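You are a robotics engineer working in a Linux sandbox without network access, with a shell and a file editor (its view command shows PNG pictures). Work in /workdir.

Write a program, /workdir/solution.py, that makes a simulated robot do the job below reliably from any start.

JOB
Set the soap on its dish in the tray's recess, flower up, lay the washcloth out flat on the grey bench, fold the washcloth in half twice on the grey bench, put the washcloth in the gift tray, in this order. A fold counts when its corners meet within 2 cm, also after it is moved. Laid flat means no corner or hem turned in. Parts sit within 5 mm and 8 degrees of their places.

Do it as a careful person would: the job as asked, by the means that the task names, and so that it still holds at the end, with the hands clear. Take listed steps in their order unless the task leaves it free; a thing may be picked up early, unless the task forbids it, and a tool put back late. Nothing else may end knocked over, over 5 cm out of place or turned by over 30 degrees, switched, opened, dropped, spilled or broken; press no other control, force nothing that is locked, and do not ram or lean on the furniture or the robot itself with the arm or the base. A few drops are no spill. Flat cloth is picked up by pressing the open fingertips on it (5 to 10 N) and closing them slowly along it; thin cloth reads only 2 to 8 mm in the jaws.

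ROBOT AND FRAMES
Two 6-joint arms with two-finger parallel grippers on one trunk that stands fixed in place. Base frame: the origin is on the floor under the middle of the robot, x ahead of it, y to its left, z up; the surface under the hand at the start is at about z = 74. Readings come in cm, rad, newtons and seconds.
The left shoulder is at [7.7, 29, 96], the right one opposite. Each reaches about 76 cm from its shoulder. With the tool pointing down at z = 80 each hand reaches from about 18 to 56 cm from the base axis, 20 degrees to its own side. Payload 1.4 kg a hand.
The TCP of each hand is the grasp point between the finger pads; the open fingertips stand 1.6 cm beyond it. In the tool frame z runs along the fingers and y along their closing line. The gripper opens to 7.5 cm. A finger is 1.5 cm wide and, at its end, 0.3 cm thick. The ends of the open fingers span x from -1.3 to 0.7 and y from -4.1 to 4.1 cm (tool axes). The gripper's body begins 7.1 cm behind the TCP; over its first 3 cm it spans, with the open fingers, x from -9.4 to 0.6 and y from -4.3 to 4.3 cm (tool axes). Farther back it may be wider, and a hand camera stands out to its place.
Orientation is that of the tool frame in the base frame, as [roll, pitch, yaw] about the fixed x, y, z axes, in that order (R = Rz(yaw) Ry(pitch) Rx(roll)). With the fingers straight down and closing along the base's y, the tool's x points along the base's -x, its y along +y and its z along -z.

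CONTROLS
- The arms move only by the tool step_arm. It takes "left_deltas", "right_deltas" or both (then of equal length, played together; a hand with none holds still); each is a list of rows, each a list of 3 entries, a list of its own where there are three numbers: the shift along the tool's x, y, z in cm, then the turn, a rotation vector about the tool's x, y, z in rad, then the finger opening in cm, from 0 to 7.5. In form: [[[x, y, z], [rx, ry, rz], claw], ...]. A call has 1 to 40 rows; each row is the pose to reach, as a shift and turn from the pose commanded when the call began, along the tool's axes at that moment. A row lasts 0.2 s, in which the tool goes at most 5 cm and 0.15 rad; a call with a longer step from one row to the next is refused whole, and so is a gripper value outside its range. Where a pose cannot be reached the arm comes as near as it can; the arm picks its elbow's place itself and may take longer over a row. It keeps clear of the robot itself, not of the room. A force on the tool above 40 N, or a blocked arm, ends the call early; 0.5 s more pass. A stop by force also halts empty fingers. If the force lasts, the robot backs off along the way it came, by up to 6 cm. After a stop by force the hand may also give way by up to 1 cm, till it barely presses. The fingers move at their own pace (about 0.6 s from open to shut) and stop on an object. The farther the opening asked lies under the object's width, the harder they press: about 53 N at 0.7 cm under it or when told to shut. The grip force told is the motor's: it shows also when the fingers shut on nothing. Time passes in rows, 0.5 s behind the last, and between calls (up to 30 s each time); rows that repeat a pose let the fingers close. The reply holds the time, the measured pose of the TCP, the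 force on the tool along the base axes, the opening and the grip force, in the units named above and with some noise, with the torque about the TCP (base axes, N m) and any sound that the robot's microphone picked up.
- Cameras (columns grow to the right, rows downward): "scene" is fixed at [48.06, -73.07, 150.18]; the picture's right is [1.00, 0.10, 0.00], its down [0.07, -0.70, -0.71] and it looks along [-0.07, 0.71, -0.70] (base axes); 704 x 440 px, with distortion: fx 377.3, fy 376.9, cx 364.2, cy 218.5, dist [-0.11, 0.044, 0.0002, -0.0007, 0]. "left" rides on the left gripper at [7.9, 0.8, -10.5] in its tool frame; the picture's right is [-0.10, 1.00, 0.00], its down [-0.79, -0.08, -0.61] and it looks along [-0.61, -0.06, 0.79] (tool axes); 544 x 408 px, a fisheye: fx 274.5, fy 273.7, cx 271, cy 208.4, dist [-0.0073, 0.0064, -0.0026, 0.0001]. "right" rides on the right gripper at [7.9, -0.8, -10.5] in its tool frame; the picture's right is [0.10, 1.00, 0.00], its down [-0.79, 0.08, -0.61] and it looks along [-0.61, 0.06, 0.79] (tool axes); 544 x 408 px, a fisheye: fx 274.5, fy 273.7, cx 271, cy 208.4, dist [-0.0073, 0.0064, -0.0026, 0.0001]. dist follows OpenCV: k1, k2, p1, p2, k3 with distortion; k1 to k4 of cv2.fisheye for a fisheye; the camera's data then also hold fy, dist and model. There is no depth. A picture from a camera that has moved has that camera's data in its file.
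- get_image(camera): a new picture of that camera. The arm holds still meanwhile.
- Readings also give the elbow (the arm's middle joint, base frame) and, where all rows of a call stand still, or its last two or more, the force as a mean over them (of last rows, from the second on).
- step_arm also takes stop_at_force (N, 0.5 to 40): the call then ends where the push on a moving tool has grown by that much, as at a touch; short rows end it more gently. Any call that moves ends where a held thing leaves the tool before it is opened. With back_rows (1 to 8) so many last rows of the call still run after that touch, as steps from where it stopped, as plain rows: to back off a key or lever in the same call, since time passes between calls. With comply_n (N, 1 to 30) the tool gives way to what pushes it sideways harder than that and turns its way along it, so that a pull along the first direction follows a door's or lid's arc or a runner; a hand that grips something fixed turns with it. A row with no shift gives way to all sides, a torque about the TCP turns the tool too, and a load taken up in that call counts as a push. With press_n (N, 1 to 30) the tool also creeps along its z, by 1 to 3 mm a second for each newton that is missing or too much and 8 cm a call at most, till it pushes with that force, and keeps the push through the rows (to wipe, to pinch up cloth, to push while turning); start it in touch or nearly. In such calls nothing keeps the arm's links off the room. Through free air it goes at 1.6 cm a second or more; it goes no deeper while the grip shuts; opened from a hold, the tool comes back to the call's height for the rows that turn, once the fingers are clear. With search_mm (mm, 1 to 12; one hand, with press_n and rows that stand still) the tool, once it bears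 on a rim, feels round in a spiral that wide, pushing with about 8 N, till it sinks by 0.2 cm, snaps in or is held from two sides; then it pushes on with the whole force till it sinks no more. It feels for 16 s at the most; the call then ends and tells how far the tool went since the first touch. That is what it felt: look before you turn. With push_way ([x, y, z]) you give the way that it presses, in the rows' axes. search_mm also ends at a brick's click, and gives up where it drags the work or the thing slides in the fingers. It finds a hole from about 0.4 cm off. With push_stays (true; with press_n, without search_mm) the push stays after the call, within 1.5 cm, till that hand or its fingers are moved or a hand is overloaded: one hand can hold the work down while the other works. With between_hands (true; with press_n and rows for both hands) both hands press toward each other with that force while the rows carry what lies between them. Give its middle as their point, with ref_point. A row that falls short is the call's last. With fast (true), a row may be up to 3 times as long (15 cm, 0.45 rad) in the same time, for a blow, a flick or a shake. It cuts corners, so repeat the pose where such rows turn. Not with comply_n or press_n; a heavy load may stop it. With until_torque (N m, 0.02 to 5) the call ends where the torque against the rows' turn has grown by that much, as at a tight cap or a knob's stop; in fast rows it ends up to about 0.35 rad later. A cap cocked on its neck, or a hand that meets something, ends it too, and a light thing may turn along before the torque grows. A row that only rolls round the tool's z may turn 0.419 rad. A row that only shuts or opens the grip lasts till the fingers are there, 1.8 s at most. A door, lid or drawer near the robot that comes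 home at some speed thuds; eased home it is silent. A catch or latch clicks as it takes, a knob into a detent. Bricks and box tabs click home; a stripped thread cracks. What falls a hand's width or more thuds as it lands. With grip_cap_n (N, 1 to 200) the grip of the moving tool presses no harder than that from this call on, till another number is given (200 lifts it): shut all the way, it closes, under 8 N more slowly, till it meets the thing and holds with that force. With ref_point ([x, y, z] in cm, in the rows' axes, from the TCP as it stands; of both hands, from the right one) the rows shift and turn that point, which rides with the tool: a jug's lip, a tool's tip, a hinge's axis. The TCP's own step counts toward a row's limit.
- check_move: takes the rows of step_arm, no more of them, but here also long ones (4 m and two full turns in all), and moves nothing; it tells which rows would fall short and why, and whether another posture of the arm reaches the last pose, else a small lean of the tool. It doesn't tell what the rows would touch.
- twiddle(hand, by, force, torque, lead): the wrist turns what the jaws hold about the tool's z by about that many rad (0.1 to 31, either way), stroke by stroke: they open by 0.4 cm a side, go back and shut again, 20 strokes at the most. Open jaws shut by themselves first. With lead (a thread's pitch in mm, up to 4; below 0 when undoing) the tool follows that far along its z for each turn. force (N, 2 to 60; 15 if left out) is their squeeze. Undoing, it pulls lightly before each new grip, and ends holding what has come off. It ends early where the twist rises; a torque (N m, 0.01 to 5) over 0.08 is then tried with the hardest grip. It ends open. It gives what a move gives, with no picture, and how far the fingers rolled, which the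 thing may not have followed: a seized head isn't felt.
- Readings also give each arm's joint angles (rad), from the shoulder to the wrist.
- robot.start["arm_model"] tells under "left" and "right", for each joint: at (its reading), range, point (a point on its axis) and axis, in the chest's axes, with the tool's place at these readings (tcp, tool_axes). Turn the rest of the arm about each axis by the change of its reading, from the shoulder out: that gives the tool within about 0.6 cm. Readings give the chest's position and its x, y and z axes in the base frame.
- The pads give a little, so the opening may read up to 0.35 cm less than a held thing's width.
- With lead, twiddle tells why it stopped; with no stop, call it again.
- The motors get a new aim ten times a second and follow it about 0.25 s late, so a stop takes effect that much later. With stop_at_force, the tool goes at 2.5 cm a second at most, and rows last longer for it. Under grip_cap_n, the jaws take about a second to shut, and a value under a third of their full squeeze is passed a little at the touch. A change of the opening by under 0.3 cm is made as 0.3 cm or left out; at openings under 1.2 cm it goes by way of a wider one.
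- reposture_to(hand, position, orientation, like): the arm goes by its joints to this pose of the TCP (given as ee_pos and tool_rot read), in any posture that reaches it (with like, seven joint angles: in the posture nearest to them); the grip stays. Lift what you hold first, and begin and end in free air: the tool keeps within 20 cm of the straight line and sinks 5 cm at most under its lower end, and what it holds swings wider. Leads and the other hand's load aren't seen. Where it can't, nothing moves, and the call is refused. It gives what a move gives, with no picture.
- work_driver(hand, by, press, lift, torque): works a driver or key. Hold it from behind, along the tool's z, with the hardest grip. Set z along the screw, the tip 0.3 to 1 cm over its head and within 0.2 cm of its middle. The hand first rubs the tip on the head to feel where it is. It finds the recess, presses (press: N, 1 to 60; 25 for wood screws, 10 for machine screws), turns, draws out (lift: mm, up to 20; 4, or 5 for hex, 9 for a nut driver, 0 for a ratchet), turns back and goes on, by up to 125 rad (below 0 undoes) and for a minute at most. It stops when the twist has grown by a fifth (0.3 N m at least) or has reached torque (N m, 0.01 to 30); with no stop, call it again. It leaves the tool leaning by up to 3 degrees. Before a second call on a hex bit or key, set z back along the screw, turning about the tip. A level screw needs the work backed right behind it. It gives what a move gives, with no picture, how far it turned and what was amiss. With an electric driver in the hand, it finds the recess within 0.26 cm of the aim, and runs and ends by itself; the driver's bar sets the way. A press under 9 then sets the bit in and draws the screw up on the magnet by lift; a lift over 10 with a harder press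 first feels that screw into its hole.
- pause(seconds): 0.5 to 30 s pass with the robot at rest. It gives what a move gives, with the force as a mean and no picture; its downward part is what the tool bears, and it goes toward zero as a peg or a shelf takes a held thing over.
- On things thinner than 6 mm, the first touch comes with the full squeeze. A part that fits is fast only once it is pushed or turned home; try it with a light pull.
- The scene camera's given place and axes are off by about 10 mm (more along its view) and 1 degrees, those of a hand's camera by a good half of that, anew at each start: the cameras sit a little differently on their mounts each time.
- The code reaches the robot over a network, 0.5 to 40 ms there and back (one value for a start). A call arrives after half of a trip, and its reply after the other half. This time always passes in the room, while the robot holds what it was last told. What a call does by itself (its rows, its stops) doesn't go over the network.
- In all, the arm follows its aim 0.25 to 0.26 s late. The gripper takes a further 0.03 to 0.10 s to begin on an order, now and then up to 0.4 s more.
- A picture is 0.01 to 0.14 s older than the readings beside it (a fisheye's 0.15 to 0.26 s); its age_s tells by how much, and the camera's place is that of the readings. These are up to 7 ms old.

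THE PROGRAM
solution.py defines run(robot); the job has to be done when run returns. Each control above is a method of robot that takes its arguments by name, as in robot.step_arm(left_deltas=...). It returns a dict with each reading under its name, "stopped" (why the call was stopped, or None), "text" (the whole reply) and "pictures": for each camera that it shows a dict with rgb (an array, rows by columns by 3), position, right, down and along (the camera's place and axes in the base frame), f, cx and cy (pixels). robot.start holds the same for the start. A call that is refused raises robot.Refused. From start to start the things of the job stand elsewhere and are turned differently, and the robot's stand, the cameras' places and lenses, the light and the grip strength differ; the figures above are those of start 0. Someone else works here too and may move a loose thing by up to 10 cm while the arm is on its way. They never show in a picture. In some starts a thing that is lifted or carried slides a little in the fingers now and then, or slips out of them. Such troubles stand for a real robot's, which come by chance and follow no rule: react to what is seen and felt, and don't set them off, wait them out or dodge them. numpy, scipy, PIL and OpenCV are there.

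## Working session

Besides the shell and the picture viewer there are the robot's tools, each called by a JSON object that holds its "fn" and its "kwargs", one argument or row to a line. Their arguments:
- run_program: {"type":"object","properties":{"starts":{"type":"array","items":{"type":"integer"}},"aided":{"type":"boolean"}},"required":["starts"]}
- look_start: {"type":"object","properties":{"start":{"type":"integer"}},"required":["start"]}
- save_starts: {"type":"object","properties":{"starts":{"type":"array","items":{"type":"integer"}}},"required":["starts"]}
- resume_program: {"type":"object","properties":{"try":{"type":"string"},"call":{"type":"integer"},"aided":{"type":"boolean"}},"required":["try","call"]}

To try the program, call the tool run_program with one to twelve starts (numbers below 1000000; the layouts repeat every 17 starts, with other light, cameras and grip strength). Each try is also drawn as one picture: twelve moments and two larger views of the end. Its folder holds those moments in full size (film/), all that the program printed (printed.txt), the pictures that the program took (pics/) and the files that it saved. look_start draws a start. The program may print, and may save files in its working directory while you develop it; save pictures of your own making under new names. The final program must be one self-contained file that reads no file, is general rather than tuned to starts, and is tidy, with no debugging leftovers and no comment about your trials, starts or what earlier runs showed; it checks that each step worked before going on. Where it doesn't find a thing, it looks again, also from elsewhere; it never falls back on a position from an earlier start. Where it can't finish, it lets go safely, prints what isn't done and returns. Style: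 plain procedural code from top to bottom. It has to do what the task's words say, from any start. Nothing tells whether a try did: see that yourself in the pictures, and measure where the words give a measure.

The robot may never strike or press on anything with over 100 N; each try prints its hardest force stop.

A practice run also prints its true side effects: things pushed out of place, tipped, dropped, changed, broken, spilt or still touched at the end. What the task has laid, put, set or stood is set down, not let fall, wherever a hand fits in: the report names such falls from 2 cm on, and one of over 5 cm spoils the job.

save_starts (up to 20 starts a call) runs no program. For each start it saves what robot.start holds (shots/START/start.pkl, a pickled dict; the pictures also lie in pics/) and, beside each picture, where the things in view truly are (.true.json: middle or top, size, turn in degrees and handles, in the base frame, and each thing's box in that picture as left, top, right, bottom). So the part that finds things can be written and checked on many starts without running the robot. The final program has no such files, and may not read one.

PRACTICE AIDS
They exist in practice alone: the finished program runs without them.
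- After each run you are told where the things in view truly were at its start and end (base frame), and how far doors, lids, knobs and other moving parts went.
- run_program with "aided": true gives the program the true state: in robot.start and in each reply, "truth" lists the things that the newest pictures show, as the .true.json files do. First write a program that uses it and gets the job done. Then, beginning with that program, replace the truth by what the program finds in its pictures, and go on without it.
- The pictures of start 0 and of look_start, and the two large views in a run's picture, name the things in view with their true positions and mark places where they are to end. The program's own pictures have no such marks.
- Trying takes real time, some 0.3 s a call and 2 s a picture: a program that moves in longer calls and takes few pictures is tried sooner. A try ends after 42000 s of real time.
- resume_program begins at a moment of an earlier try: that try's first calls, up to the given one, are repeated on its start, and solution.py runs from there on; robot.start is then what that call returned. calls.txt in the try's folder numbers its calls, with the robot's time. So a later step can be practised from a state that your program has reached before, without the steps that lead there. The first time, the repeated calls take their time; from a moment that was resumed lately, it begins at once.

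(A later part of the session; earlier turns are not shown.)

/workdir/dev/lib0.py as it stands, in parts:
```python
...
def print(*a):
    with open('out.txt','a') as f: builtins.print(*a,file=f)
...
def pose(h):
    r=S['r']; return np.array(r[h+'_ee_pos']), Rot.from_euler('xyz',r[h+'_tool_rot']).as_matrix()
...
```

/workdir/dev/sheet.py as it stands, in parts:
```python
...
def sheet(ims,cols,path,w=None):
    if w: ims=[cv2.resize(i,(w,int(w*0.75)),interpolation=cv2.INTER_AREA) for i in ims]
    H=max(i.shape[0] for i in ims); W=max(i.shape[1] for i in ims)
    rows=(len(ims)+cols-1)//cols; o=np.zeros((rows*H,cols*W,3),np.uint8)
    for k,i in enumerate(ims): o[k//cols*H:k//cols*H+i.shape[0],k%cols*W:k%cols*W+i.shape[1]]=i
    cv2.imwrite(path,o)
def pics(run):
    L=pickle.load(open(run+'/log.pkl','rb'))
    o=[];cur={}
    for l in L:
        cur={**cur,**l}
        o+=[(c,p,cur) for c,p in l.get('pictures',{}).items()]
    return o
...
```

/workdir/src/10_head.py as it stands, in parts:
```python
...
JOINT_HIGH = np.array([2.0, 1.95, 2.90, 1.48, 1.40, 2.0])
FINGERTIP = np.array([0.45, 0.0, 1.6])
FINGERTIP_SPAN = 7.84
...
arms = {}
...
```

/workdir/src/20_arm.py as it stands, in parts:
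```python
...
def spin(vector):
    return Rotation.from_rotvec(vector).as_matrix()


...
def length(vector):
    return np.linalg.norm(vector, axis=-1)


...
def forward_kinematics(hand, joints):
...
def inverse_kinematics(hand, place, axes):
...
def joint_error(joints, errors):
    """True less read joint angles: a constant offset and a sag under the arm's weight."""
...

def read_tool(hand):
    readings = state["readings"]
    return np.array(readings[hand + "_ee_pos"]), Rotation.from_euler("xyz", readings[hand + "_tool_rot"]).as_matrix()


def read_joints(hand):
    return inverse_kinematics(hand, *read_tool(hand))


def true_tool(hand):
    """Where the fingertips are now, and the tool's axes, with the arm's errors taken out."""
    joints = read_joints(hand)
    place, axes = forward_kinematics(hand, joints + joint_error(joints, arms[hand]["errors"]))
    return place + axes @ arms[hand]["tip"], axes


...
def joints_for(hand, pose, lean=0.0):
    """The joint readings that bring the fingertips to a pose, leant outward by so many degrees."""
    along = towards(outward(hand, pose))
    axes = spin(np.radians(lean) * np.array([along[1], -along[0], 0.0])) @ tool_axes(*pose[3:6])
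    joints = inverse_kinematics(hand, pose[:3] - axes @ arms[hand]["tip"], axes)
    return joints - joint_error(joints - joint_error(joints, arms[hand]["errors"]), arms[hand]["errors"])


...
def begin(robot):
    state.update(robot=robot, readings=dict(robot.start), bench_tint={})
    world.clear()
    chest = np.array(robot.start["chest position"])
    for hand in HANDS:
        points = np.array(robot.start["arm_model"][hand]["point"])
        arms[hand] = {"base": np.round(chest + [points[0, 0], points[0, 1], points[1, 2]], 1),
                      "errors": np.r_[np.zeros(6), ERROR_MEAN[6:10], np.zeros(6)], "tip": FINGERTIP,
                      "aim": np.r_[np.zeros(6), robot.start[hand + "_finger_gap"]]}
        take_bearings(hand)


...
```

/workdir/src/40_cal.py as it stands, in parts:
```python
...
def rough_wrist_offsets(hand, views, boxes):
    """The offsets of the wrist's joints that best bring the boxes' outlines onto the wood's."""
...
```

```bash
cd /workdir && cat src/30_cam.py src/40_cal.py
```

```text
# ---------------------------------------------------------------- pictures

def to_pixels(lens, points):
    """Pixels of points given in the camera's own axes."""
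    k = lens["dist"]
    if lens["model"] == "fisheye":
        radius = np.hypot(points[..., 0], points[..., 1]) + 1e-9
        angle = np.arctan2(radius, points[..., 2])
        square = angle ** 2
        scale = angle * (1 + square * (k[0] + square * (k[1] + square * (k[2] + square * k[3])))) / radius
        x, y = points[..., 0] * scale, points[..., 1] * scale
    else:
        depth = np.maximum(points[..., 2], 1e-3)
        a, b = np.clip(points[..., 0] / depth, -2, 2), np.clip(points[..., 1] / depth, -2, 2)
        square = a * a + b * b
        scale = 1 + square * (k[0] + square * (k[1] + square * k[4]))
        x = a * scale + 2 * k[2] * a * b + k[3] * (square + 2 * a * a)
        y = b * scale + k[2] * (square + 2 * b * b) + 2 * k[3] * a * b
    return np.stack([lens["f"] * x + lens["cx"], lens["fy"] * y + lens["cy"]], -1)


def project(view, points):
    return to_pixels(view, (np.asarray(points) - view["eye"]) @ view["frame"])


def sight_lines(view, pixels):
    """The directions, in the base frame, that pixels look along."""
    pixels = np.asarray(pixels, np.float64)
    matrix = np.array([[view["f"], 0, view["cx"]], [0, view["fy"], view["cy"]], [0, 0, 1]])
    undistort = cv2.fisheye.undistortPoints if view["model"] == "fisheye" else cv2.undistortPoints
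    flat = undistort(pixels.reshape(-1, 1, 2), matrix, np.array(view["dist"], np.float64)).reshape(-1, 2)
    return (unit(np.c_[flat, np.ones(len(flat))]) @ view["frame"].T).reshape(pixels.shape[:-1] + (3,))


def on_level(view, pixels, z):
    lines = sight_lines(view, pixels)
    return view["eye"] + lines * ((z - view["eye"][2]) / np.minimum(lines[..., 2:], -1e-3))


def sample(image, pixels):
    return map_coordinates(image, [pixels[..., 1], pixels[..., 0]], order=1, mode="nearest")


def in_picture(view, pixels, border=3):
    height, width = view["gray"].shape
    return ((pixels[..., 0] > border) & (pixels[..., 0] < width - 1 - border)
            & (pixels[..., 1] > border) & (pixels[..., 1] < height - 1 - border))


def camera_errors(camera):
    return state.get("scene_errors", np.zeros(6)) if camera == "scene" else arms[camera]["errors"]


def camera_place(view, errors):
    """A camera's true place and axes, given the errors of its mount and of the arm that carries it."""
    eye, frame = view["mount"]
    eye, frame = eye + errors[-6:-3], spin(errors[-3:]) @ frame
    if view["camera"] == "scene":
        return eye, frame
    place, axes = forward_kinematics(view["camera"], view["joints"] + joint_error(view["joints"], errors))
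    return place + axes @ eye, axes @ frame


def make_view(camera, picture):
    """A picture with its camera's true place and its colours as tints against the bench's."""
    view = {key: picture[key] for key in ("f", "fy", "cx", "cy", "dist", "model")}
    eye = np.array(picture["position"])
    frame = spin(spin_of(np.array([picture["right"], picture["down"], picture["along"]]).T))
    view.update(camera=camera, mount=(eye, frame))
    if camera != "scene":
        place, axes = read_tool(camera)
        mount = arms[camera].setdefault("mount", ((eye - place) @ axes, axes.T @ frame))
        view.update(mount=mount, joints=read_joints(camera), opening=opening_of(camera))
    view["eye"], view["frame"] = camera_place(view, camera_errors(camera))
    rgb = picture["rgb"].astype(np.float32)
    smooth = np.log(cv2.GaussianBlur(rgb, (0, 0), 0.8) + 5)
    tint = smooth[..., :2] - smooth[..., 1:]
    gray = rgb.mean(2)
    if camera not in state["bench_tint"]:
        state["bench_tint"][camera] = bench_tint(tint, gray)
    bench = state["bench_tint"][camera]
    red, yellow = tint[..., 0] - bench[0], tint[..., 1] - bench[1]
    view.update(rgb=rgb * np.exp([-bench[0], 0, bench[1]]).astype(np.float32), gray=gray, red=red, yellow=yellow)
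    view["wood"] = (red > 0.12) & (yellow > 0.16) & (gray > 25)
    view["cloth"] = (red < 0.07) & (yellow > 0.14) & (gray > 20) & (rgb[..., 0] < 248)
    view["pink"] = (red > 0.22) & (yellow < 0.11) & (gray > 35)
    dark = (cv2.GaussianBlur(gray, (0, 0), 1.0) < 68) & (yellow < 0.14) & (red < 0.25)
    view["dark"] = cv2.dilate(dark.astype(np.uint8), np.ones((5, 5), np.uint8))
    return view


def bench_tint(tint, gray):
    """The bench is the greenest of the large grey areas."""
    grey = tint[(gray > 70) & (gray < 235) & (np.abs(tint[..., 1] - 0.04) < 0.12) & (np.abs(tint[..., 0] + 0.05) < 0.2)]
    greenest = grey[grey[:, 0] < np.percentile(grey[:, 0], 10) + 0.04]
    return np.median(greenest, 0)


def look(camera):
    return make_view(camera, state["robot"].get_image(camera=camera)["pictures"][camera])


def top_view(view, layer, grid, z):
    """A layer of a picture as it lies on a level; where the picture does not reach it is NaN."""
    pixels = project(view, np.dstack([grid, np.full(grid.shape[:2], z)])).astype(np.float32)
    return cv2.remap(np.asarray(layer, np.float32), pixels[..., 0], pixels[..., 1], cv2.INTER_LINEAR,
                     borderValue=(np.nan,) * 3)


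def make_grid(low, high, cell):
    return np.dstack(np.meshgrid(np.arange(low[0], high[0], cell), np.arange(low[1], high[1], cell), indexing="ij"))


# ---------------------------------------------------------------- boxes and their outlines

def placed(place, points):
    """Points of a thing that stands at [x, y, z of its foot, yaw], in the base frame."""
    return np.asarray(points) @ yawed(place[3]).T + place[:3]


def box_outline(size, eye, step):
    """Points on a box's outline as seen from an eye (in the box's axes), with the edges' directions."""
    half, middle = size / 2, UP * size[2] / 2
    eye = eye - middle
    points, directions = [], []
    for a in range(3):
        b, c = (a + 1) % 3, (a + 2) % 3
        for sign_b, sign_c in ((1, 1), (1, -1), (-1, 1), (-1, -1)):
            if (sign_b * eye[b] > half[b]) != (sign_c * eye[c] > half[c]):
                edge = np.zeros((max(int((size[a] - 0.6) / step), 1), 3))
                edge[:, a] = np.linspace(-1, 1, len(edge) + 2)[1:-1] * (half[a] - 0.2)
                edge[:, b], edge[:, c] = sign_b * half[b], sign_c * half[c]
                points.append(edge + middle)
                directions.append(np.tile(np.eye(3)[a], (len(edge), 1)))
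    return np.vstack(points), np.vstack(directions)


def outline_in(view, place, size, step=0.8):
    """A box's outline points, their pixels and the outward normals there."""
    points, directions = box_outline(size, (view["eye"] - place[:3]) @ yawed(place[3]), step)
    pixels = project(view, placed(place, points))
    along = unit(project(view, placed(place, points + 0.05 * directions)) - pixels)
    normals = np.c_[along[:, 1], -along[:, 0]]
    inward = project(view, placed(place, points + 0.02 * (UP * size[2] / 2 - points))) - pixels
    return points, pixels, normals * -np.sign((inward * normals).sum(1, keepdims=True))


def steepest_fall(layer, pixels, normals, reach, allowed=None):
    """Along each normal, the pixel where a layer falls most steeply, and by how much a pixel."""
    steps = np.arange(-reach - 2, reach + 2.01, 0.5)
    probes = pixels[:, None] + steps[None, :, None] * normals[:, None]
    fall = -2 * gaussian_filter1d(sample(layer, probes), 2, axis=1, order=1)
    merit = fall * (1 - 0.3 * np.abs(steps) / (reach + 2))
    if allowed is not None:
        merit = merit * allowed(probes, normals[:, None])
    rows, best = np.arange(len(pixels)), merit.argmax(1).clip(1, len(steps) - 2)
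    before, peak, after = (fall[rows, best + i] for i in (-1, 0, 1))
    shift = np.clip(0.5 * (before - after) / np.minimum(before - 2 * peak + after, -1e-6), -1, 1)
    return probes[rows, best] + 0.5 * shift[:, None] * normals, merit[rows, best]


def wood_edges(view, place, size, reach):
    """The outline points of a wooden box that are seen, with their normals and the pixels found."""
    points, pixels, normals = outline_in(view, place, size)
    wood = view["wood"].astype(np.float32)
    found, merit = steepest_fall(
        view["rgb"][..., 0] - view["rgb"][..., 2], pixels, normals, reach,
        lambda probes, out: (sample(wood, probes + 4 * out) < 0.5) & (sample(wood, probes - 2 * out) > 0.5))
    good = (merit > 4) & in_picture(view, pixels) & in_picture(view, found) & (sample(view["dark"], found) == 0)
    return points[good], normals[good], found[good]


def find_box(views, size, avoid=None):
    """Searches the bench for a wooden box: wood inside its rim and none outside. Gives its place and score."""
    cell, band = 0.5, 1.5
    grid = make_grid((5, -75), (90, 70), cell)
    wood = sum(np.nan_to_num(top_view(view, view["wood"], grid, BENCH_Z + 0.7 * size[2]), nan=0.3) for view in views)
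    wood = wood / len(views)
    if avoid is not None:
        wood[(np.abs((grid - avoid[:2]) @ yawed(avoid[3])[:2, :2]) < TRAY_SIZE[:2] / 2 + 4).all(2)] = 0
    patch = make_grid((-23, -23), (23 + cell / 2,) * 2, cell)
    best = (None, -np.inf)
    for yaw in range(-90, 90, 3):
        beyond = (np.abs(patch @ yawed(yaw)[:2, :2]) - size[:2] / 2).max(2)
        inside, outside = beyond < -0.5, (beyond > 0.8) & (beyond < 0.8 + 2 * band)
        kernel = (inside / inside.sum() - outside / outside.sum()).astype(np.float32)
        scores = cv2.filter2D(wood, -1, kernel, borderType=cv2.BORDER_CONSTANT)
        at = np.unravel_index(scores.argmax(), scores.shape)
        if scores[at] > best[1]:
            best = np.r_[grid[at], BENCH_Z, yaw], scores[at]
    return best


def refine_box(views, place, size, reaches=(12, 6, 3)):
    """Fits a wooden box's place on the bench to its outline. Gives the place and the share of it that fits."""
    def misses(change, edges):
        trial = place + np.insert(change, 2, 0)
        return np.concatenate([((project(view, placed(trial, points)) - found) * normals).sum(1)
                               for view, (points, normals, found) in zip(views, edges)] + [0.01 * change])

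    for reach in reaches:
        edges = [wood_edges(view, place, size, reach) for view in views]
        fit = least_squares(misses, np.zeros(3), args=(edges,), loss="cauchy", f_scale=max(0.7, reach / 5))
        place = place + np.insert(fit.x, 2, 0)
    whole = sum(len(outline_in(view, place, size)[0]) for view in views)
    return place, np.sum(np.abs(fit.fun[:-3]) < 1.5) / whole


# ---------------------------------------------------------------- calibration

# Expected errors of an arm: six joint offsets, four sags, the camera mount's shift and turn.
ERROR_MEAN = np.r_[np.zeros(6), 0.002, -0.005, 0.017, -0.010, np.zeros(6)]
ERROR_SPREAD = np.r_[0.025, 0.012, 0.015, 0.07, 0.03, 0.05, 0.002, 0.005, 0.012, 0.008, [0.6] * 3, [0.007] * 3]
SCENE_SPREAD = np.r_[[1.2] * 3, [0.015] * 3]

# Views of a wooden box: yaw against the arm's heading, pitch, roll and the camera's distance.
SURVEY = ((0, 5, 0, 33), (75, 5, 12, 27), (30, 20, -12, 28), (0, -5, 0, 23), (-30, 20, 12, 25), (-75, 5, -12, 27))


def viewing_pose(hand, target, yaw, pitch, roll, distance):
    """A pose from which the hand's camera has a target in the part of its picture clear of the fingers."""
    axes = tool_axes(outward(hand, target) + yaw, pitch, roll)
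    eye = target[:3] - distance * axes @ [-0.28, 0, 0.96]
    tip = eye - axes @ ([7.9, 0, -10.5] - FINGERTIP)
    tip = np.clip(tip, [24, -46, 84], [70, max(30.0, target[1]), 108])
    return np.r_[tip, outward(hand, tip) + yaw, pitch, roll, arms[hand]["aim"][6]]


def rough_wrist_offsets(hand, views, boxes):
    """The offsets of the wrist's joints that best bring the boxes' outlines onto the wood's."""
    blurred = [cv2.GaussianBlur(view["wood"].astype(np.float32), (0, 0), 4) for view in views]
    outlines = [[(placed(place, points), normals) for place, size in boxes
                 for points, _, normals in [outline_in(view, place, size, 1.5)]] for view in views]

    def score(errors):
        total = 0.0
        for view, wood, outline in zip(views, blurred, outlines):
            eye, frame = camera_place(view, errors)
            for points, normals in outline:
                pixels = to_pixels(view, (points - eye) @ frame)
                contrast = sample(wood, pixels - 7 * normals) - sample(wood, pixels + 7 * normals)
                total += contrast @ in_picture(view, pixels)
        return total

    errors = arms[hand]["errors"].copy()
    for joint in (3, 4, 5, 3, 4, 5):
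        trials = [np.r_[errors[:joint], offset, errors[joint + 1:]] for offset in np.arange(-0.16, 0.161, 0.01)]
        errors = max(trials, key=score)
    return errors


def adjust(views, boxes):
    """Fits the errors of arms and cameras, and the boxes' places, to the outlines in all the views."""
    spans = {"left": slice(0, 16), "right": slice(16, 32), "scene": slice(32, 38)}
    mean = np.r_[ERROR_MEAN, ERROR_MEAN, np.zeros(6 + 3 * len(boxes))]
    spread = np.r_[ERROR_SPREAD, ERROR_SPREAD, SCENE_SPREAD, [3.0, 3.0, 5.0] * len(boxes)]
    values = np.r_[arms["left"]["errors"], arms["right"]["errors"], camera_errors("scene"), mean[38:]]

    def box_places(values):
        return [place + np.insert(values[38 + 3 * i:41 + 3 * i], 2, 0) for i, (place, _) in enumerate(boxes)]

    def view_misses(view, edges, values):
        eye, frame = camera_place(view, values[spans[view["camera"]]])
        return np.concatenate([((to_pixels(view, (placed(place, points) - eye) @ frame) - found) * normals).sum(1)
                               for place, (points, normals, found) in zip(box_places(values), edges)])

    for reach in (20, 14, 10, 6, 4, 3):
        normal, gradient, fitting = np.diag(spread ** -2), (values - mean) / spread ** 2, []
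        for view in views:
            view["eye"], view["frame"] = camera_place(view, values[spans[view["camera"]]])
            edges = [wood_edges(view, place, size, reach) for place, (_, size) in zip(box_places(values), boxes)]
            misses = view_misses(view, edges, values)
            slopes = np.zeros((len(misses), len(values)))
            for i in np.r_[np.arange(38)[spans[view["camera"]]], 38:len(values)]:
                slopes[:, i] = (view_misses(view, edges, values + 1e-4 * np.eye(len(values))[i]) - misses) / 1e-4
            weights = 0.25 / (1 + (misses / (reach / 3)) ** 2) / max(1.0, reach / 4)
            normal += slopes.T @ (weights[:, None] * slopes)
            gradient += slopes.T @ (weights * misses)
            fitting.append(np.sum(np.abs(misses) < 1.5) / max(len(misses), 20))
        values = values - np.linalg.solve(normal, gradient)
    for hand in HANDS:
        arms[hand]["errors"] = values[spans[hand]]
    state["scene_errors"] = values[spans["scene"]]
    for view in views:
        view["eye"], view["frame"] = camera_place(view, camera_errors(view["camera"]))
    return box_places(values), np.array(fitting)


def find_fingertips(hand, views):
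    """Measures the point between the fingertips in the tool's axes, from views with the fingers open."""
    stack = np.percentile([view["gray"] / np.median(view["gray"][:150]) for view in views], 70, axis=0)
    eye, frame = views[0]["mount"]
    errors = arms[hand]["errors"]
    camera = dict(views[0], eye=eye + errors[-6:-3], frame=spin(errors[-3:]) @ frame)
    arms[hand]["fingers"] = cv2.dilate((stack < 0.62).astype(np.uint8), np.ones((5, 5), np.uint8))
    tips = []
    for side in (-1, 1):
        left, top = (project(camera, FINGERTIP + [0, side * FINGERTIP_SPAN / 2, 0]) - [35, 35]).astype(int)
        patch = cv2.resize(stack[top:top + 75, left:left + 70].astype(np.float32), None, fx=4, fy=4,
                           interpolation=cv2.INTER_CUBIC)
        level = (np.percentile(patch, 2) + np.median(patch)) / 2
        _, labels, stats, _ = cv2.connectedComponentsWithStats((patch < level).astype(np.uint8))
        rows, columns = np.nonzero(labels == 1 + stats[1:, cv2.CC_STAT_AREA].argmax())
        end = rows < rows.min() + 12
        tips.append((np.array([columns[end].mean(), rows.min() + 1.0]) + 0.5) / 4 - 0.5 + [left, top])
    first, second = sight_lines(camera, tips)
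    far_first, far_second = np.linalg.lstsq(np.c_[-first, second], [0, FINGERTIP_SPAN, 0], rcond=None)[0]
    return camera["eye"] + (far_first * first + far_second * second) / 2


def survey_boxes():
    """Finds the tray and the board roughly: from the fixed camera, and failing that from the hands."""
    views = [look("scene")]
    for attempt in range(3):
        tray, tray_score = find_box(views, TRAY_SIZE)
        board, board_score = find_box(views, BOARD_SIZE, avoid=tray)
        if min(tray_score, board_score) > 0.5:
            break
        move_both({hand: np.r_[28 + 6 * attempt, 24 * SIDE[hand], 106, 0, 15, 0, OPEN] for hand in HANDS})
        views = [look(hand) for hand in HANDS]
    if tray_score < 0.35:
        raise GiveUp("the tray was not found")
    boxes = [(tray, TRAY_SIZE)] + [(board, BOARD_SIZE)] * int(board_score > 0.35)
    return [(refine_box(views, place, size)[0], size) for place, size in boxes]


def calibrate():
    """Learns how arms and cameras err by looking at the tray and the board from many postures."""
    move_both({hand: opened(rest_pose(hand), OPEN) for hand in HANDS})
    for _ in range(3):
        boxes = survey_boxes()
        views = [look("scene")]
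        middle = (boxes[0][0] + boxes[-1][0]) / 2
        for hand in HANDS:
            own = max((place for place, _ in boxes), key=lambda place: place[1] * SIDE[hand])
            poses = [viewing_pose(hand, own, *angles) for angles in SURVEY]
            poses += [np.r_[middle[0] + ahead, middle[1] + aside * SIDE[hand], z, yaw * SIDE[hand], pitch, 0, OPEN]
                      for ahead, aside, z, yaw, pitch in ((-2, 8, 86, -10, 10), (-6, -4, 92, -50, 15), (-10, 6, 103, -15, 12))]
            own_views = []
            for pose in poses:
                if needed_lean(hand, pose) is not None and not move(hand, pose, pose):
                    own_views.append(look(hand))
            park(hand)
            arms[hand]["errors"] = rough_wrist_offsets(hand, own_views, boxes)
            views += own_views
        places, fitting = adjust(views, boxes)
        if np.mean(fitting > 0.6) > 0.75:
            break
    else:
        raise GiveUp("the cameras' views of the tray do not agree")
    world.update(tray=places[0], board=places[1] if len(places) > 1 else None)
    for hand in HANDS:
        arms[hand]["tip"] = find_fingertips(hand, [view for view in views if view["camera"] == hand])
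        arms[hand]["aim"] = true_pose(hand)
    return views
```

```bash
cd /workdir && cat dev/t_cal.py dev/t_cal2.py dev/sheet.py dev/e3.py dev/lib0.py
```

```text
import sys,pickle,glob,time; sys.path.insert(0,'dev')
exec(''.join(open(f).read() for f in sorted(glob.glob('src/[1-4]*.py'))))
from sheet import pics
np.set_printoptions(precision=2,suppress=True,linewidth=180)
class R: pass
for s in map(int,sys.argv[1:]):
    run=f'runs/005_start{s}'; st=pickle.load(open(run+'/log.pkl','rb'))[0]; r=R(); r.start=st; begin(r); P=pics(run)[3:]
    T={t['name']:t for t in st['truth']}
    def mv(c,p,l): state['readings']=l; return make_view(c,p)
    t0=time.time(); sc=mv(*P[0]); tray,a=find_box([sc],TRAY_SIZE); board,b=find_box([sc],BOARD_SIZE,tray)
    boxes=[(refine_box([sc],p,z)[0],z) for p,z in((tray,TRAY_SIZE),(board,BOARD_SIZE))]; views=[sc]
    for h in HANDS:
        V=[mv(*x) for x in P if x[0]==h and x[2]['tag']=='cal'][:9]
        arms[h]['errors']=rough_wrist_offsets(h,V,boxes); views+=V
    rough=[np.degrees(arms[h]['errors'][3:6]) for h in HANDS]
    pl,fit=adjust(views,boxes)
    print(s,'scores %.2f %.2f'%(a,b),'t %.0f'%(time.time()-t0),'fit',np.percentile(fit,[0,25,50]),[np.r_[p[:2]-T[k]['centre'][:2],wrap(p[3]-T[k]['yaw'],180)] for p,k in zip(pl,('wooden gift tray','dish board'))])
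    for h,ro in zip(HANDS,rough):
        arms[h]['tip']=find_fingertips(h,[v for v in views if v['camera']==h]); e=arms[h]['errors']
        z=[]
        for c,p,l in P:
            if c==h and l['tag']=='press': state['readings']=l; z=true_tool(h)[0]; z=np.r_[z[:2]-l[h+'_ee_pos'][:2],z[2]-74, length(forward_kinematics(h,read_joints(h))[0]-l[h+'_ee_pos'])]
        print('   ',h[0],ro.round(0),np.degrees(e[:10]).round(1),e[10:13],'tip',arms[h]['tip'],'press',z)
import sys,pickle,glob,time; sys.path.insert(0,'dev')
exec(''.join(open(f).read() for f in sorted(glob.glob('src/[1-4]*.py'))))
from sheet import pics
np.set_printoptions(precision=2,suppress=True,linewidth=200)
class R: pass
def cam(view,x):
    e=x[:16]; h=view['camera']; q=view['joints']
    eye,frame=view['mount']; eye,frame=eye+e[-6:-3],spin(e[-3:])@frame
    dq=joint_error(q,e)+x[16:22]*view['dir']+x[28:34]*(q-[0,.7,1.3,1,0,0])
    p,A=forward_kinematics(h,q+dq); B=spin(np.r_[x[25:27],0]); b=arms[h]['base']
    v=dict(view,f=view['f']*(1+x[34]),fy=view['fy']*(1+x[34]),cx=view['cx']+x[35],cy=view['cy']+x[36])
    v['eye'],v['frame']=B@(p+A@eye-b)+b+x[22:25],B@A@frame
    return v
def fit(V,boxes,x,sp,reaches):
    mean=np.r_[ERROR_MEAN,np.zeros(len(x)-16)]
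    def pl(x): return [p+np.insert(x[37+3*i:40+3*i],2,0) for i,(p,_) in enumerate(boxes)]
    def ms(v,E,x):
        c=cam(v,x); return np.concatenate([((project(c,placed(p,P))-f)*n).sum(1) for p,(P,n,f) in zip(pl(x),E)])
    for reach in reaches:
        N=np.diag(sp**-2); g=(x-mean)/sp**2; al=[]
        for v in V:
            E=[wood_edges(cam(v,x),p,s,reach) for p,(_,s) in zip(pl(x),boxes)]; m=ms(v,E,x); J=np.zeros((len(m),len(x)))
            for i in np.nonzero(sp>1e-5)[0]: J[:,i]=(ms(v,E,x+1e-4*np.eye(len(x))[i])-m)/1e-4
            w=.25/(1+(m/(reach/3))**2)/max(1,reach/4); N+=J.T@(w[:,None]*J); g+=J.T@(w*m); al.append(m)
        x=x-np.linalg.solve(N,g)
    return x,np.percentile(np.abs(np.concatenate(al)),[50,80])
for s in map(int,sys.argv[1:]):
    run=f'runs/005_start{s}'; st=pickle.load(open(run+'/log.pkl','rb'))[0]; r=R(); r.start=st; begin(r); P=pics(run)[3:]
    T={t['name']:t for t in st['truth']}
    def mv(c,p,l): state['readings']=l; return make_view(c,p)
    boxes=[(np.r_[T[k]['centre'][:2],74,T[k]['yaw']],z) for k,z in(('wooden gift tray',TRAY_SIZE),('dish board',BOARD_SIZE))]
    for h in HANDS:
        V=[mv(*x) for x in P if x[0]==h and x[2]['tag']=='cal']
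        for a,b in zip(V[:1]+V,V): b['dir']=np.sign(b['joints']-a['joints'])
        x=np.r_[rough_wrist_offsets(h,V,boxes),np.zeros(27)]
        base=np.r_[ERROR_SPREAD,np.full(21,1e-6),[.02,.02,.25]*2]; base[22:25]=2; base[1:3]=.02;base[6:10]=[.005,.01,.02,.02]
        x,e=fit(V,boxes,x,base,(20,14,10,6,4,3,3,3)); arms[h]['errors']=x[:16]
        tip=arms[h]['tip']=find_fingertips(h,V); z=[]
        for c,p,l in P:
            if c==h and l['tag']=='press': state['readings']=l; z=true_tool(h)[0]+x[22:25]; t,A=read_tool(h); z=np.r_[(z-t-A@FINGERTIP)[:2],z[2]-74]
        print(s,h[0],e,np.degrees(x[:10]).round(1),x[10:13],'b',x[22:25],'tip',tip,z)
        state['readings']=st; t,A=read_tool(h); q=read_joints(h); o='   dstart '+str(forward_kinematics(h,q+joint_error(q,x[:16]))[0]+x[22:25]-t)
        out=o
        for name,sl,v,k in(('bl',slice(16,22),.005,57.3),('tilt',slice(25,27),.02,57.3),('gain',slice(28,34),.02,57.3)):
            sp=base.copy(); sp[sl]=v; y,e=fit(V,boxes,x,sp,(3,3,3)); out+=f' {name} {e[0]:.2f} {(y[sl]*k).round(1)}'
        print('      ',out,flush=True)
import sys,pickle,cv2,numpy as np
def sheet(ims,cols,path,w=None):
    if w: ims=[cv2.resize(i,(w,int(w*0.75)),interpolation=cv2.INTER_AREA) for i in ims]
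    H=max(i.shape[0] for i in ims); W=max(i.shape[1] for i in ims)
    rows=(len(ims)+cols-1)//cols; o=np.zeros((rows*H,cols*W,3),np.uint8)
    for k,i in enumerate(ims): o[k//cols*H:k//cols*H+i.shape[0],k%cols*W:k%cols*W+i.shape[1]]=i
    cv2.imwrite(path,o)
def pics(run):
    L=pickle.load(open(run+'/log.pkl','rb'))
    o=[];cur={}
    for l in L:
        cur={**cur,**l}
        o+=[(c,p,cur) for c,p in l.get('pictures',{}).items()]
    return o
if __name__=='__main__':
    P=pics(sys.argv[1]); idx=eval(sys.argv[2]) if len(sys.argv)>2 and sys.argv[2]!='all' else range(len(P))
    ims=[]
    for k in idx:
        c,p,l=P[k]; im=p['rgb'][:,:,::-1].copy(); cv2.putText(im,f"{k} {c} {l['tag']}",(5,25),0,0.8,(0,255,255),2); ims.append(im)
    print(len(P))
    sheet(ims,int(sys.argv[3]) if len(sys.argv)>3 else 3,'/workdir/viz/a.png',int(sys.argv[4]) if len(sys.argv)>4 else None)
def run(robot):
    begin(robot)
    rng=np.random.default_rng(int(robot.start['pictures']['scene']['f']*10))
    front=truth('grey bench')['top'][0]-40
    LOG.append({'tag':'start',**robot.start})
    park={'left':np.array([24,44,100.]),'right':np.array([24,-44,100.])}
    try:
        play({h:line(h,park[h],tool(radial(h,park[h]))) for h in park}); snap('scene','parked')
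        for h,sg in(('right',-1),('left',1)):
            tgt=np.array(truth('wooden gift tray' if h=='right' else 'dish board')['centre'])
            n=0
            while n<16:
                p=np.array([rng.uniform(30,58),rng.uniform(0,38)*sg if n%2 else tgt[1]+rng.uniform(-8,8),rng.uniform(87,100)])
                R=tool(radial(h,p)+rng.uniform(-90,90)*(1 if n%3==0 else .4),rng.uniform(-15,30),rng.uniform(-15,15))
                if not ok(h,p,R): continue
                path=line(h,p,R,step=4)
                if not all(ok(h,a,b) for a,b,_ in path): continue
                c=p+R@[7.9,0,-10.5]; d=R.T@(tgt-c)
                if not (-8<np.degrees(np.arctan2(-d[0],d[2]))<32 and abs(np.degrees(np.arctan2(d[1],d[2])))<45):
                    if rng.random()>0.002: continue
                play({h:path+path[-1:]}); snap(h,'cal'); n+=1
            for g in (4,2,0):
                grip(h,g); robot.pause(seconds=0.5); snap(h,f'gap{g}')
            p=np.array([front+6,truth('washcloth')['centre'][1]+(3 if h=='left' else -3),88]); R=lean(h,p,radial(h,p))
            if all(np.hypot(*(np.array(truth(k)['centre'])-p)[:2])>8 for k in('soap dish','round soap')):
                go(h,p,R); snap(h,'cal'); go(h,p-[0,0,11]); snap(h,'low'); c=S['cmd'][h]
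                play({h:[(*c,0)]*15},'press',press_n=4); show(h,'press'); S['cmd'][h]=pose(h); snap(h,'press'); snap('scene','press'); go(h,p,R)
            go(h,park[h],tool(radial(h,park[h])),7.5)
    finally: dump()
import numpy as np, cv2, pickle, time
from scipy.spatial.transform import Rotation as Rot
np.set_printoptions(precision=2,suppress=True,linewidth=160)
S={}
import builtins
def print(*a):
    with open('out.txt','a') as f: builtins.print(*a,file=f)
LOG=[]
DOWN=np.diag([-1.,1,-1])
BASE={'left':np.array([6.,30]),'right':np.array([6.,-30])}
def rv(v): return Rot.from_rotvec(v).as_matrix()
def begin(robot):
    S['robot']=robot; S['r']=robot.start
    S['cmd']={h:pose(h) for h in BASE}
    S['gap']={h:(7.5 if robot.start[h+'_finger_force']<5 else 0) for h in BASE}
def pose(h):
    r=S['r']; return np.array(r[h+'_ee_pos']), Rot.from_euler('xyz',r[h+'_tool_rot']).as_matrix()
def ori(h,p,yaw=None,tilt=0):
    d=np.array(p[:2])-BASE[h]; a=np.arctan2(d[1],d[0])
    if yaw is None: yaw=np.degrees(a)
    return rv(np.radians(tilt)*np.array([np.sin(a),-np.cos(a),0]))@rv([0,0,np.radians(yaw)])@DOWN
def ik(h,p,R):
    W=np.array(p)-4.4*R[:,0]-16.63*R[:,2]
    d=W[:2]-BASE[h]; a=np.arctan2(d[1],d[0]); u=np.array([np.cos(a),np.sin(a),0]); n=np.array([-u[1],u[0],0])
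    z=R[:,2]; s=np.arctan2(z@u,-z[2])
    r=np.hypot(*d)-2-7.4*np.sin(s); hh=W[2]+7.4*np.cos(s)-96
    L=np.hypot(r,hh); l1,l2=26.4,25.224
    if L>l1+l2 or L<5: return None
    e=np.arccos((L*L-l1*l1-l2*l2)/(2*l1*l2))
    q2=np.arctan2(r,hh)-np.arctan2(l2*np.sin(e),l1+l2*np.cos(e)); q3=e+0.2402
    q4=np.pi-s-q2-q3; q5=np.arcsin(z@n)
    ax=u*np.cos(s)+np.array([0,0,np.sin(s)])
    q6=np.arctan2(-R[:,0]@np.cross(ax,z),-R[:,0]@ax)
    return np.array([a,q2,q3,q4,q5,q6])
def note(r,tag):
    S['r']={**S['r'],**r}
    LOG.append({'tag':tag,**{k:v for k,v in r.items()},'cmd':dict(S['cmd'])})
def play(paths,tag='',**kw):
    """paths: hand -> list of (p,R,gap) absolute commanded poses"""
    n=max(len(v) for v in paths.values())
    for i in range(0,n,40):
        a={}
        for h,v in paths.items():
            v=(list(v)+[v[-1]]*(n-len(v)))[i:i+40]
            p0,R0=S['cmd'][h]
            a[h+'_deltas']=[[(R0.T@(p-p0)).tolist(),Rot.from_matrix(R0.T@R).as_rotvec().tolist(),float(g)] for p,R,g in v]
            S['cmd'][h]=(np.array(v[-1][0]),v[-1][1]); S['gap'][h]=v[-1][2]
        r=S['robot'].step_arm(**a,**kw); note(r,tag)
        if r['stopped']:
            print('STOP',tag,r['stopped'])
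            for h in paths: S['cmd'][h]=pose(h)
            break
    return r
def line(h,p,R=None,gap=None,step=3,n=None,start=None):
    p0,R0=start or S['cmd'][h]; p=np.array(p,float)
    if R is None: R=R0
    if gap is None: gap=S['gap'][h]
    w=Rot.from_matrix(R0.T@R).as_rotvec()
    if n is None: n=int(max(1,np.ceil(np.linalg.norm(p-p0)/step),np.ceil(np.linalg.norm(w)/0.13)))
    return [(p0+(p-p0)*t,R0@rv(w*t),gap) for t in np.arange(1,n+1)/n]
def go(h,p,R=None,gap=None,step=3,tag='',**kw):
    return play({h:line(h,p,R,gap,step)},tag,**kw)
def grip(h,gap,**kw):
    p,R=S['cmd'][h]; return play({h:[(p,R,gap)]},'grip',**kw)
def show(h,tag=''):
    p,R=pose(h); c,C=S['cmd'][h]; r=S['r']
    print(tag,h,'t',r['time_s'],'p',p,'err',p-c,'rot',np.degrees(Rot.from_matrix(R@C.T).as_rotvec()),'F',r[h+'_contact_force'],'gap',r[h+'_finger_gap'],r[h+'_finger_force'])
def snap(c,tag=''):
    r=S['robot'].get_image(camera=c); note(r,tag); return r['pictures'][c]
def dump(): pickle.dump(LOG,open('log.pkl','wb'))
def truth(name):
    for l in LOG[::-1]+[S['robot'].start]:
        t=l.get('truth')
        if isinstance(t,dict): t=t.get('things')
        for x in t or []:
            if x['name']==name: return x
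LO=np.array([-2.5,-1.45,0.42,-1.48,-1.45,-2.0]); HI=np.array([2.5,2.0,2.95,1.48,1.45,2.0])
def tool(yaw,pitch=0,roll=0): return rv([0,0,np.radians(yaw)])@rv([0,-np.radians(pitch),0])@rv([np.radians(roll),0,0])@DOWN
def ok(h,p,R):
    q=ik(h,p,R); return q is not None and (q>LO).all() and (q<HI).all()
def lean(h,p,yaw,lo=0):
    for t in range(lo,91,2):
        if ok(h,p,tool(yaw,t)): return tool(yaw,t)
    raise ValueError(f'unreachable {h} {p} {yaw}')
def radial(h,p):
    d=np.array(p[:2])-BASE[h]; return np.degrees(np.arctan2(d[1],d[0]))
def cloth(tag=''):
    c=truth('washcloth'); print(tag,'cloth',c['own_corners'],c['lies_open'],c['top_z'],{k:v for k,v in c.items() if k not in('name','own_corners','lies_open','top_z','corners','centre')}); return np.array(c['own_corners'])
def pinch(h,xy,yaw,gap=4,force=7,pics=True):
    p=np.array([xy[0],xy[1],75.6]); R=lean(h,p,yaw)
    go(h,p+[0,0,9],lean(h,p+[0,0,9],yaw),gap); go(h,p+[0,0,2.5],R)
    go(h,p-[0,0,2],step=0.4,stop_at_force=5); show(h,'touch')
    if pics: snap(h,'touch')
    c=S['cmd'][h]
    play({h:[(*c,gap)]*5+[(*c,g) for g in np.arange(gap-0.5,-0.01,-0.5)]+[(*c,0)]*3},press_n=force); S['cmd'][h]=pose(h); show(h,'shut')
    if pics: snap(h,'shut')
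```

```bash
cd /workdir && python3 - <<'E'
import re
p='src/20_arm.py'; s=open(p).read()
s=s.replace('''def read_tool(hand):''','''def base_error(hand, errors):
    """The tilt and shift of the whole arm, the shift being given for the tool in its home posture."""
    tilt, home = spin(np.r_[errors[13:15], 0.0]), HOME_JOINTS
    read, bent = forward_kinematics(hand, np.array([home, home + joint_error(home, errors)]))[0]
    return tilt, read + errors[10:13] - tilt @ bent


def true_kinematics(hand, joints, errors):
    tilt, shift = base_error(hand, errors)
    place, axes = forward_kinematics(hand, joints + joint_error(joints, errors))
    return tilt @ place + shift, tilt @ axes


def set_errors(hand, errors):
    arms[hand].update(errors=errors, base_error=base_error(hand, errors))


def read_tool(hand):''')
s=s.replace('''    joints = read_joints(hand)
    place, axes = forward_kinematics(hand, joints + joint_error(joints, arms[hand]["errors"]))
    return place + axes''','''    place, axes = true_kinematics(hand, read_joints(hand), arms[hand]["errors"])
    return place + axes''')
s=s.replace('''    joints = inverse_kinematics(hand, pose[:3] - axes @ arms[hand]["tip"], axes)
''','''    tilt, shift = arms[hand]["base_error"]
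    joints = inverse_kinematics(hand, (pose[:3] - axes @ arms[hand]["tip"] - shift) @ tilt, tilt.T @ axes)
''')
s=s.replace('''                      "errors": np.r_[np.zeros(6), ERROR_MEAN[6:10], np.zeros(6)], "tip": FINGERTIP,
                      "aim": np.r_[np.zeros(6), robot.start[hand + "_finger_gap"]]}
''','''                      "tip": FINGERTIP, "aim": np.r_[np.zeros(6), robot.start[hand + "_finger_gap"]]}
        set_errors(hand, ERROR_MEAN)
''')
open(p,'w').write(s)
p='src/10_head.py'; s=open(p).read()
s=s.replace('FINGERTIP = np','HOME_JOINTS = np.array([0.0, 0.75, 1.55, 0.84, 0.0, 0.0])\nFINGERTIP = np')
open(p,'w').write(s)
p='src/30_cam.py'; s=open(p).read()
s=s.replace('''forward_kinematics(view["camera"], view["joints"] + joint_error(view["joints"], errors))''','''true_kinematics(view["camera"], view["joints"], errors)''')
open(p,'w').write(s)
p='src/40_cal.py'; s=open(p).read()
s=s.replace('''# Expected errors of an arm: six joint offsets, four sags, the camera mount's shift and turn.
ERROR_MEAN = np.r_[np.zeros(6), 0.002, -0.005, 0.017, -0.010, np.zeros(6)]
ERROR_SPREAD = np.r_[0.025, 0.012, 0.015, 0.07, 0.03, 0.05, 0.002, 0.005, 0.012, 0.008, [0.6] * 3, [0.007] * 3]
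''','''# Expected errors of an arm: six joint offsets, four sags, its shift and tilt, its camera's shift and turn.
ERROR_MEAN = np.r_[np.zeros(6), 0.002, -0.003, 0.011, 0.008, np.zeros(4), -0.015, np.zeros(6)]
ERROR_SPREAD = np.r_[0.007, 0.018, 0.018, 0.07, 0.03, 0.06, 0.003, 0.006, 0.012, 0.01,
                     [0.6] * 3, 0.006, 0.012, [0.6] * 3, [0.007] * 3]
''')
s=s.replace('''slice(0, 16), "right": slice(16, 32), "scene": slice(32, 38)''','''slice(0, 21), "right": slice(21, 42), "scene": slice(42, 48)''')
s=s.replace('mean[38:]','mean[48:]').replace('values[38 + 3 * i:41 + 3 * i]','values[48 + 3 * i:51 + 3 * i]').replace('np.arange(38)[spans[view["camera"]]], 38:len','np.arange(48)[spans[view["camera"]]], 48:len')
s=s.replace('(20, 14, 10, 6, 4, 3)','(20, 14, 10, 6, 4, 3, 3, 3)')
s=s.replace('''arms[hand]["errors"] = values[spans[hand]]''','''set_errors(hand, values[spans[hand]])''')
s=s.replace('''arms[hand]["errors"] = rough_wrist_offsets(hand, own_views, boxes)''','''set_errors(hand, rough_wrist_offsets(hand, own_views, boxes))''')
open(p,'w').write(s)
p='src/30_cam.py'; s=open(p).read()
s=s.replace('''    wood = wood / len(views)
''','''    wood = wood / len(views) * (length(np.abs(grid) - [6, 20]) < 75)
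''')
open(p,'w').write(s)
p='dev/t_cal.py'; s=open(p).read()
s=s.replace("arms[h]['errors']=rough_wrist_offsets(h,V,boxes);","set_errors(h,rough_wrist_offsets(h,V,boxes));").replace("e[10:13],'tip'","e[10:13],np.degrees(e[13:15]).round(1),e[15:18],'tip'")
s=s.replace(", length(forward_kinematics(h,read_joints(h))[0]-l[h+'_ee_pos'])]","]").replace("ro.round(0),","")
open(p,'w').write(s)
E
python3 - <<'E'
import glob,os
os.chdir('/workdir')
exec(''.join(open(f).read() for f in sorted(glob.glob('src/[1-4]*.py'))))
arms['left']={'base':np.array([6,30,96.])}
print(forward_kinematics('left',HOME_JOINTS))
E
(python3 dev/t_cal.py 0 2 3 8 > /tmp/a.txt & python3 dev/t_cal.py 9 12 13 15 > /tmp/b.txt; wait; cat /tmp/a.txt /tmp/b.txt)
```

```text
(array([43.90132073, 30.        , 79.43072164]), array([[-0.99999873, -0.        ,  0.00159265],
       [-0.        ,  1.        ,  0.        ],
       [-0.00159265,  0.        , -0.99999873]]))
0 scores 0.98 0.97 t 8 fit [0.51 0.96 0.98] [array([ 0.16, -0.09, -0.2 ]), array([ 0.27,  0.39, -0.49])]
    l [-0.1  0.1  0.7  6.2  0.7 -0.1  0.  -0.3  0.6  1. ] [-0.23  0.28  0.07] [ 0.1 -0.4] [ 0.78  0.   -0.78] tip [0.58 0.15 1.39] press [0.24 2.71 0.13]
    r [-0.   0.3  0.4 -2.9  1.1 -0.7  0.  -0.3  0.1  0.8] [ 0.2  -0.02 -0.34] [-0.4 -0.9] [-1.07  0.27  0.65] tip [ 0.53 -0.09  1.01] press [-0.54  0.27  0.14]
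2 scores 0.97 1.00 t 9 fit [0.77 0.97 1.  ] [array([ 0.01, -0.1 , -0.4 ]), array([-0.02,  0.43, -0.31])]
    l [ 0.1  1.1 -0.5 -1.3 -0.2  1.6 -0.  -0.1  1.1  0.7] [-0.02  0.27  0.22] [ 0.1 -0.7] [0.07 0.03 0.01] tip [0.68 0.14 1.52] press [-0.64  0.32  0.13]
    r [-0.1  0.2  0.7 -3.8 -0.9 -1.   0.1 -0.1  1.1  0.9] [-0.   -0.   -0.06] [-0.1 -0.5] [ 0.67 -0.16  0.17] tip [ 0.68 -0.06  1.36] press [-0.57  0.32  0.3 ]
3 scores 0.81 0.99 t 5 fit [0.82 0.98 1.  ] [array([-0.04, -0.48, -0.43]), array([ 0.3 ,  0.03, -0.58])]
    l [ 0.3  0.9  0.2 -0.  -1.3 -4.3 -0.1 -0.1  0.7  0.3] [0.28 0.18 0.16] [ 0.2 -1.4] [ 0.11 -0.64 -0.27] tip [ 0.76 -0.09  1.33] press [0.03 0.88 0.11]
    r [-0.3  1.1  0.2  0.   0.7 -0.9  0.  -0.3  0.7  0.8] [-0.07 -0.41 -0.38] [-0.  -1.2] [ 0.25 -0.27 -0.34] tip [ 0.58 -0.12  1.09] press [-0.48 -1.06 -0.04]
8 scores 0.97 0.98 t 7 fit [0.72 0.94 0.99] [array([-0.45, -0.2 , -0.12]), array([-0.2 ,  0.46,  0.06])]
    l [ 0.5  0.5  0.8  4.7 -1.4 -1.1 -0.  -0.2  1.3  0.9] [-0.13  0.37  0.33] [ 0.4 -1.4] [-0.1  -0.14 -0.02] tip [ 0.82 -0.01  1.36] press [0.56 2.95 0.45]
    r [-0.3  1.2  0.3 -1.   0.7  1.7 -0.1 -0.3 -0.   0.9] [-0.25 -0.   -0.27] [ 0.1 -0.8] [ 1.19 -0.45 -1.07] tip [ 0.93 -0.1   1.02] press [-1.11 -0.28  0.15]
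9 scores 1.00 0.97 t 7 fit [0.7  0.95 0.99] [array([ 0.17, -0.58,  0.23]), array([0.15, 0.22, 0.18])]
    l [ 0.2 -0.2  0.8  2.5 -0.4  1.1  0.1 -0.4  0.9  0.4] [-0.08  0.31 -0.33] [ 0.1 -1.9] [-0.27 -0.08  0.03] tip [ 0.43 -0.04  1.11] press [ 0.06  1.51 -0.33]
    r [-0.2  0.9  0.   1.7  0.1 -1.7  0.  -0.4  0.7  1. ] [ 0.3  -0.6   0.06] [ 0.1 -1. ] [ 0.81 -0.66 -0.53] tip [0.74 0.   1.41] press [-0.15 -1.47  0.17]
12 scores 0.88 0.94 t 8 fit [0.76 0.97 0.99] [array([-0.1 , -0.41, -0.24]), array([ 0.57,  0.36, -0.13])]
    l [ 0.3 -0.6 -0.5 -4.4 -1.9  1.3  0.1  0.   0.9  0.2] [0.5  0.36 0.13] [ 0.1 -0.3] [ 0.42 -0.25  0.32] tip [ 0.64 -0.02  1.37] press [-0.7  -0.61  0.42]
    r [ 0.3  0.5  0.4 -0.5 -1.5  1.4  0.  -0.2  0.4  0.9] [-0.25 -0.16  0.37] [ 0.3 -0.7] [-0.17  0.36 -0.26] tip [ 0.65 -0.13  1.86] press [-0.39 -0.55  0.14]
13 scores 0.78 1.00 t 8 fit [0.75 0.95 0.99] [array([-0.28, -0.03,  0.29]), array([-0.06,  0.29, -0.34])]
    l [-0.3 -0.1  0.5  3.2 -2.6  5.8  0.1  0.1  0.2  0.5] [-0.3   0.32 -0.21] [ 0.3 -1. ] [-0.37 -0.16  0.03] tip [ 0.52 -0.05  0.99] press [-1.    2.89  0.25]
    r [ 0.2  0.6  0.2 -2.3 -1.3 -1.8 -0.  -0.1  0.2  1.2] [-0.02  0.13 -0.09] [-0.3 -0.5] [ 0.98  0.43 -0.41] tip [0.94 0.   1.31] press [-0.86  0.04  0.04]
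15 scores 0.99 0.99 t 7 fit [0.57 0.91 0.95] [array([-0.27, -0.28,  0.25]), array([-0.11,  0.26, -0.33])]
    l [ 0.   1.3  0.2  2.4 -1.8 -1.5  0.  -0.   1.1  1.1] [0.06 0.37 0.15] [-0.1 -1.9] [ 0.37  0.38 -0.02] tip [ 0.72 -0.02  1.38] press [-0.06  2.41  0.25]
    r [ 0.2  1.1  0.9 -0.9  0.8  0.7  0.  -0.1  0.5  0.9] [-0.36 -0.25  0.46] [-0.  -1.1] [ 0.85  0.34 -0.45] tip [0.81 0.04 1.71] press [-1.09 -1.31  0.31]
```

```bash
cd /workdir && ls runs && cat dev/e2.py && ls runs/00[1-4]*/ | head -50
```

```text
002_start1
003_start0
004_start13
004_start5
004_start9
005_start0
005_start12
005_start13
005_start15
005_start2
005_start3
005_start8
005_start9
def run(robot):
    begin(robot)
    var={42.6:0,47.0:1,47.5:2}[truth('wooden gift tray')['centre'][0]]
    try:
        C=cloth(); A=C[2]; m=np.array(truth('washcloth')['centre'])
        go('left',[28,m[1]+28,100],tool(-45,10))
        b=np.radians(68); u=np.array([np.cos(b),np.sin(b)])
        if var==0: pinch('right',A[:2]+2.5*u,68,4)
        if var==1: pinch('right',A[:2]+1.2*u,-22,5)
        if var==2: pinch('right',A[:2]+3.5*u,68,3)
        h='right'; p,R=S['cmd'][h]
        go(h,p+[0,0,6],step=1.5); show(h); snap(h,'lift'); snap('scene'); cloth()
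        q=np.array([m[0],m[1],122]); go(h,q,lean(h,q,radial(h,q),60),step=2); show(h)
        robot.pause(seconds=1)
        snap('scene','hang'); snap('left','hang'); snap('right','hang'); cloth()
        q=np.array([m[0],m[1]+14,119]); go(h,q,lean(h,q,radial(h,q),50),step=2)
        q=np.array([m[0],m[1]+12,112]); go(h,q,lean(h,q,radial(h,q),40),step=2)
        q=np.array([m[0],m[1]-18,79]); go(h,q,lean(h,q,30),step=2); show(h)
        snap('scene','laid'); snap('left','laid'); cloth()
        go(h,q-[0,0,2.5]); grip(h,3); go(h,q+[0,0,6])
        go(h,[30,-25,100],tool(40,10))
        q=np.array([m[0]+4,m[1]+5,100]); go('left',q,lean('left',q,-20))
        snap('scene','free'); snap('left','free'); cloth()
    finally: dump()
runs/002_start1/:
pics

runs/003_start0/:
calls.txt
film
film.png
log.pkl
pics
printed.txt
solution.py

runs/004_start13/:
calls.txt
film
film.png
log.pkl
pics
printed.txt
solution.py

runs/004_start5/:
calls.txt
film
film.png
log.pkl
pics
printed.txt
solution.py

runs/004_start9/:
calls.txt
film
film.png
log.pkl
pics
printed.txt
solution.py
```

View /workdir/start0/pics/000_scene.png

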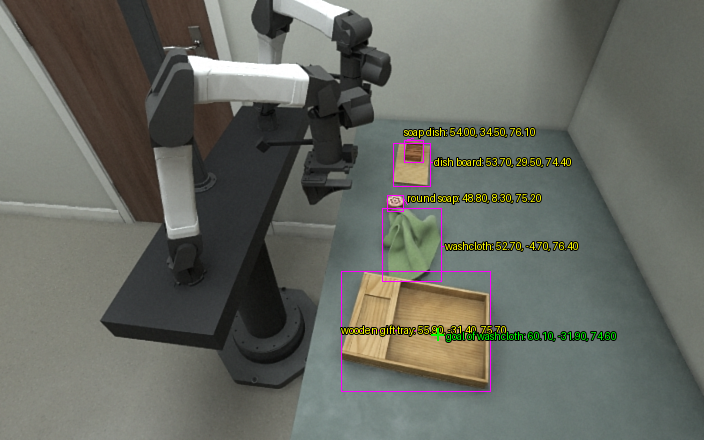

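```bash
cd /workdir && python3 - <<'E'
import sys; sys.path.insert(0,'dev')
from sheet import *
ims=[]
for r in ('004_start5','004_start9'):
    P=pics('runs/'+r); print([(k,c,l['tag']) for k,(c,p,l) in enumerate(P)])
    for k,(c,p,l) in enumerate(P):
        if (c,l['tag']) in (('left','hang'),('left','free'),('right','lift')): ims.append(p['rgb'][:,:,::-1].copy())
sheet(ims,3,'viz/a.png')
E
```

```text
[(0, 'right', 'touch'), (1, 'right', 'shut'), (2, 'right', 'lift'), (3, 'scene', ''), (4, 'scene', 'hang'), (5, 'left', 'hang'), (6, 'right', 'hang'), (7, 'scene', 'laid'), (8, 'left', 'laid'), (9, 'scene', 'free'), (10, 'left', 'free')]
[(0, 'right', 'touch'), (1, 'right', 'shut'), (2, 'right', 'lift'), (3, 'scene', ''), (4, 'scene', 'hang'), (5, 'left', 'hang'), (6, 'right', 'hang'), (7, 'scene', 'laid'), (8, 'left', 'laid'), (9, 'scene', 'free'), (10, 'left', 'free')]
```

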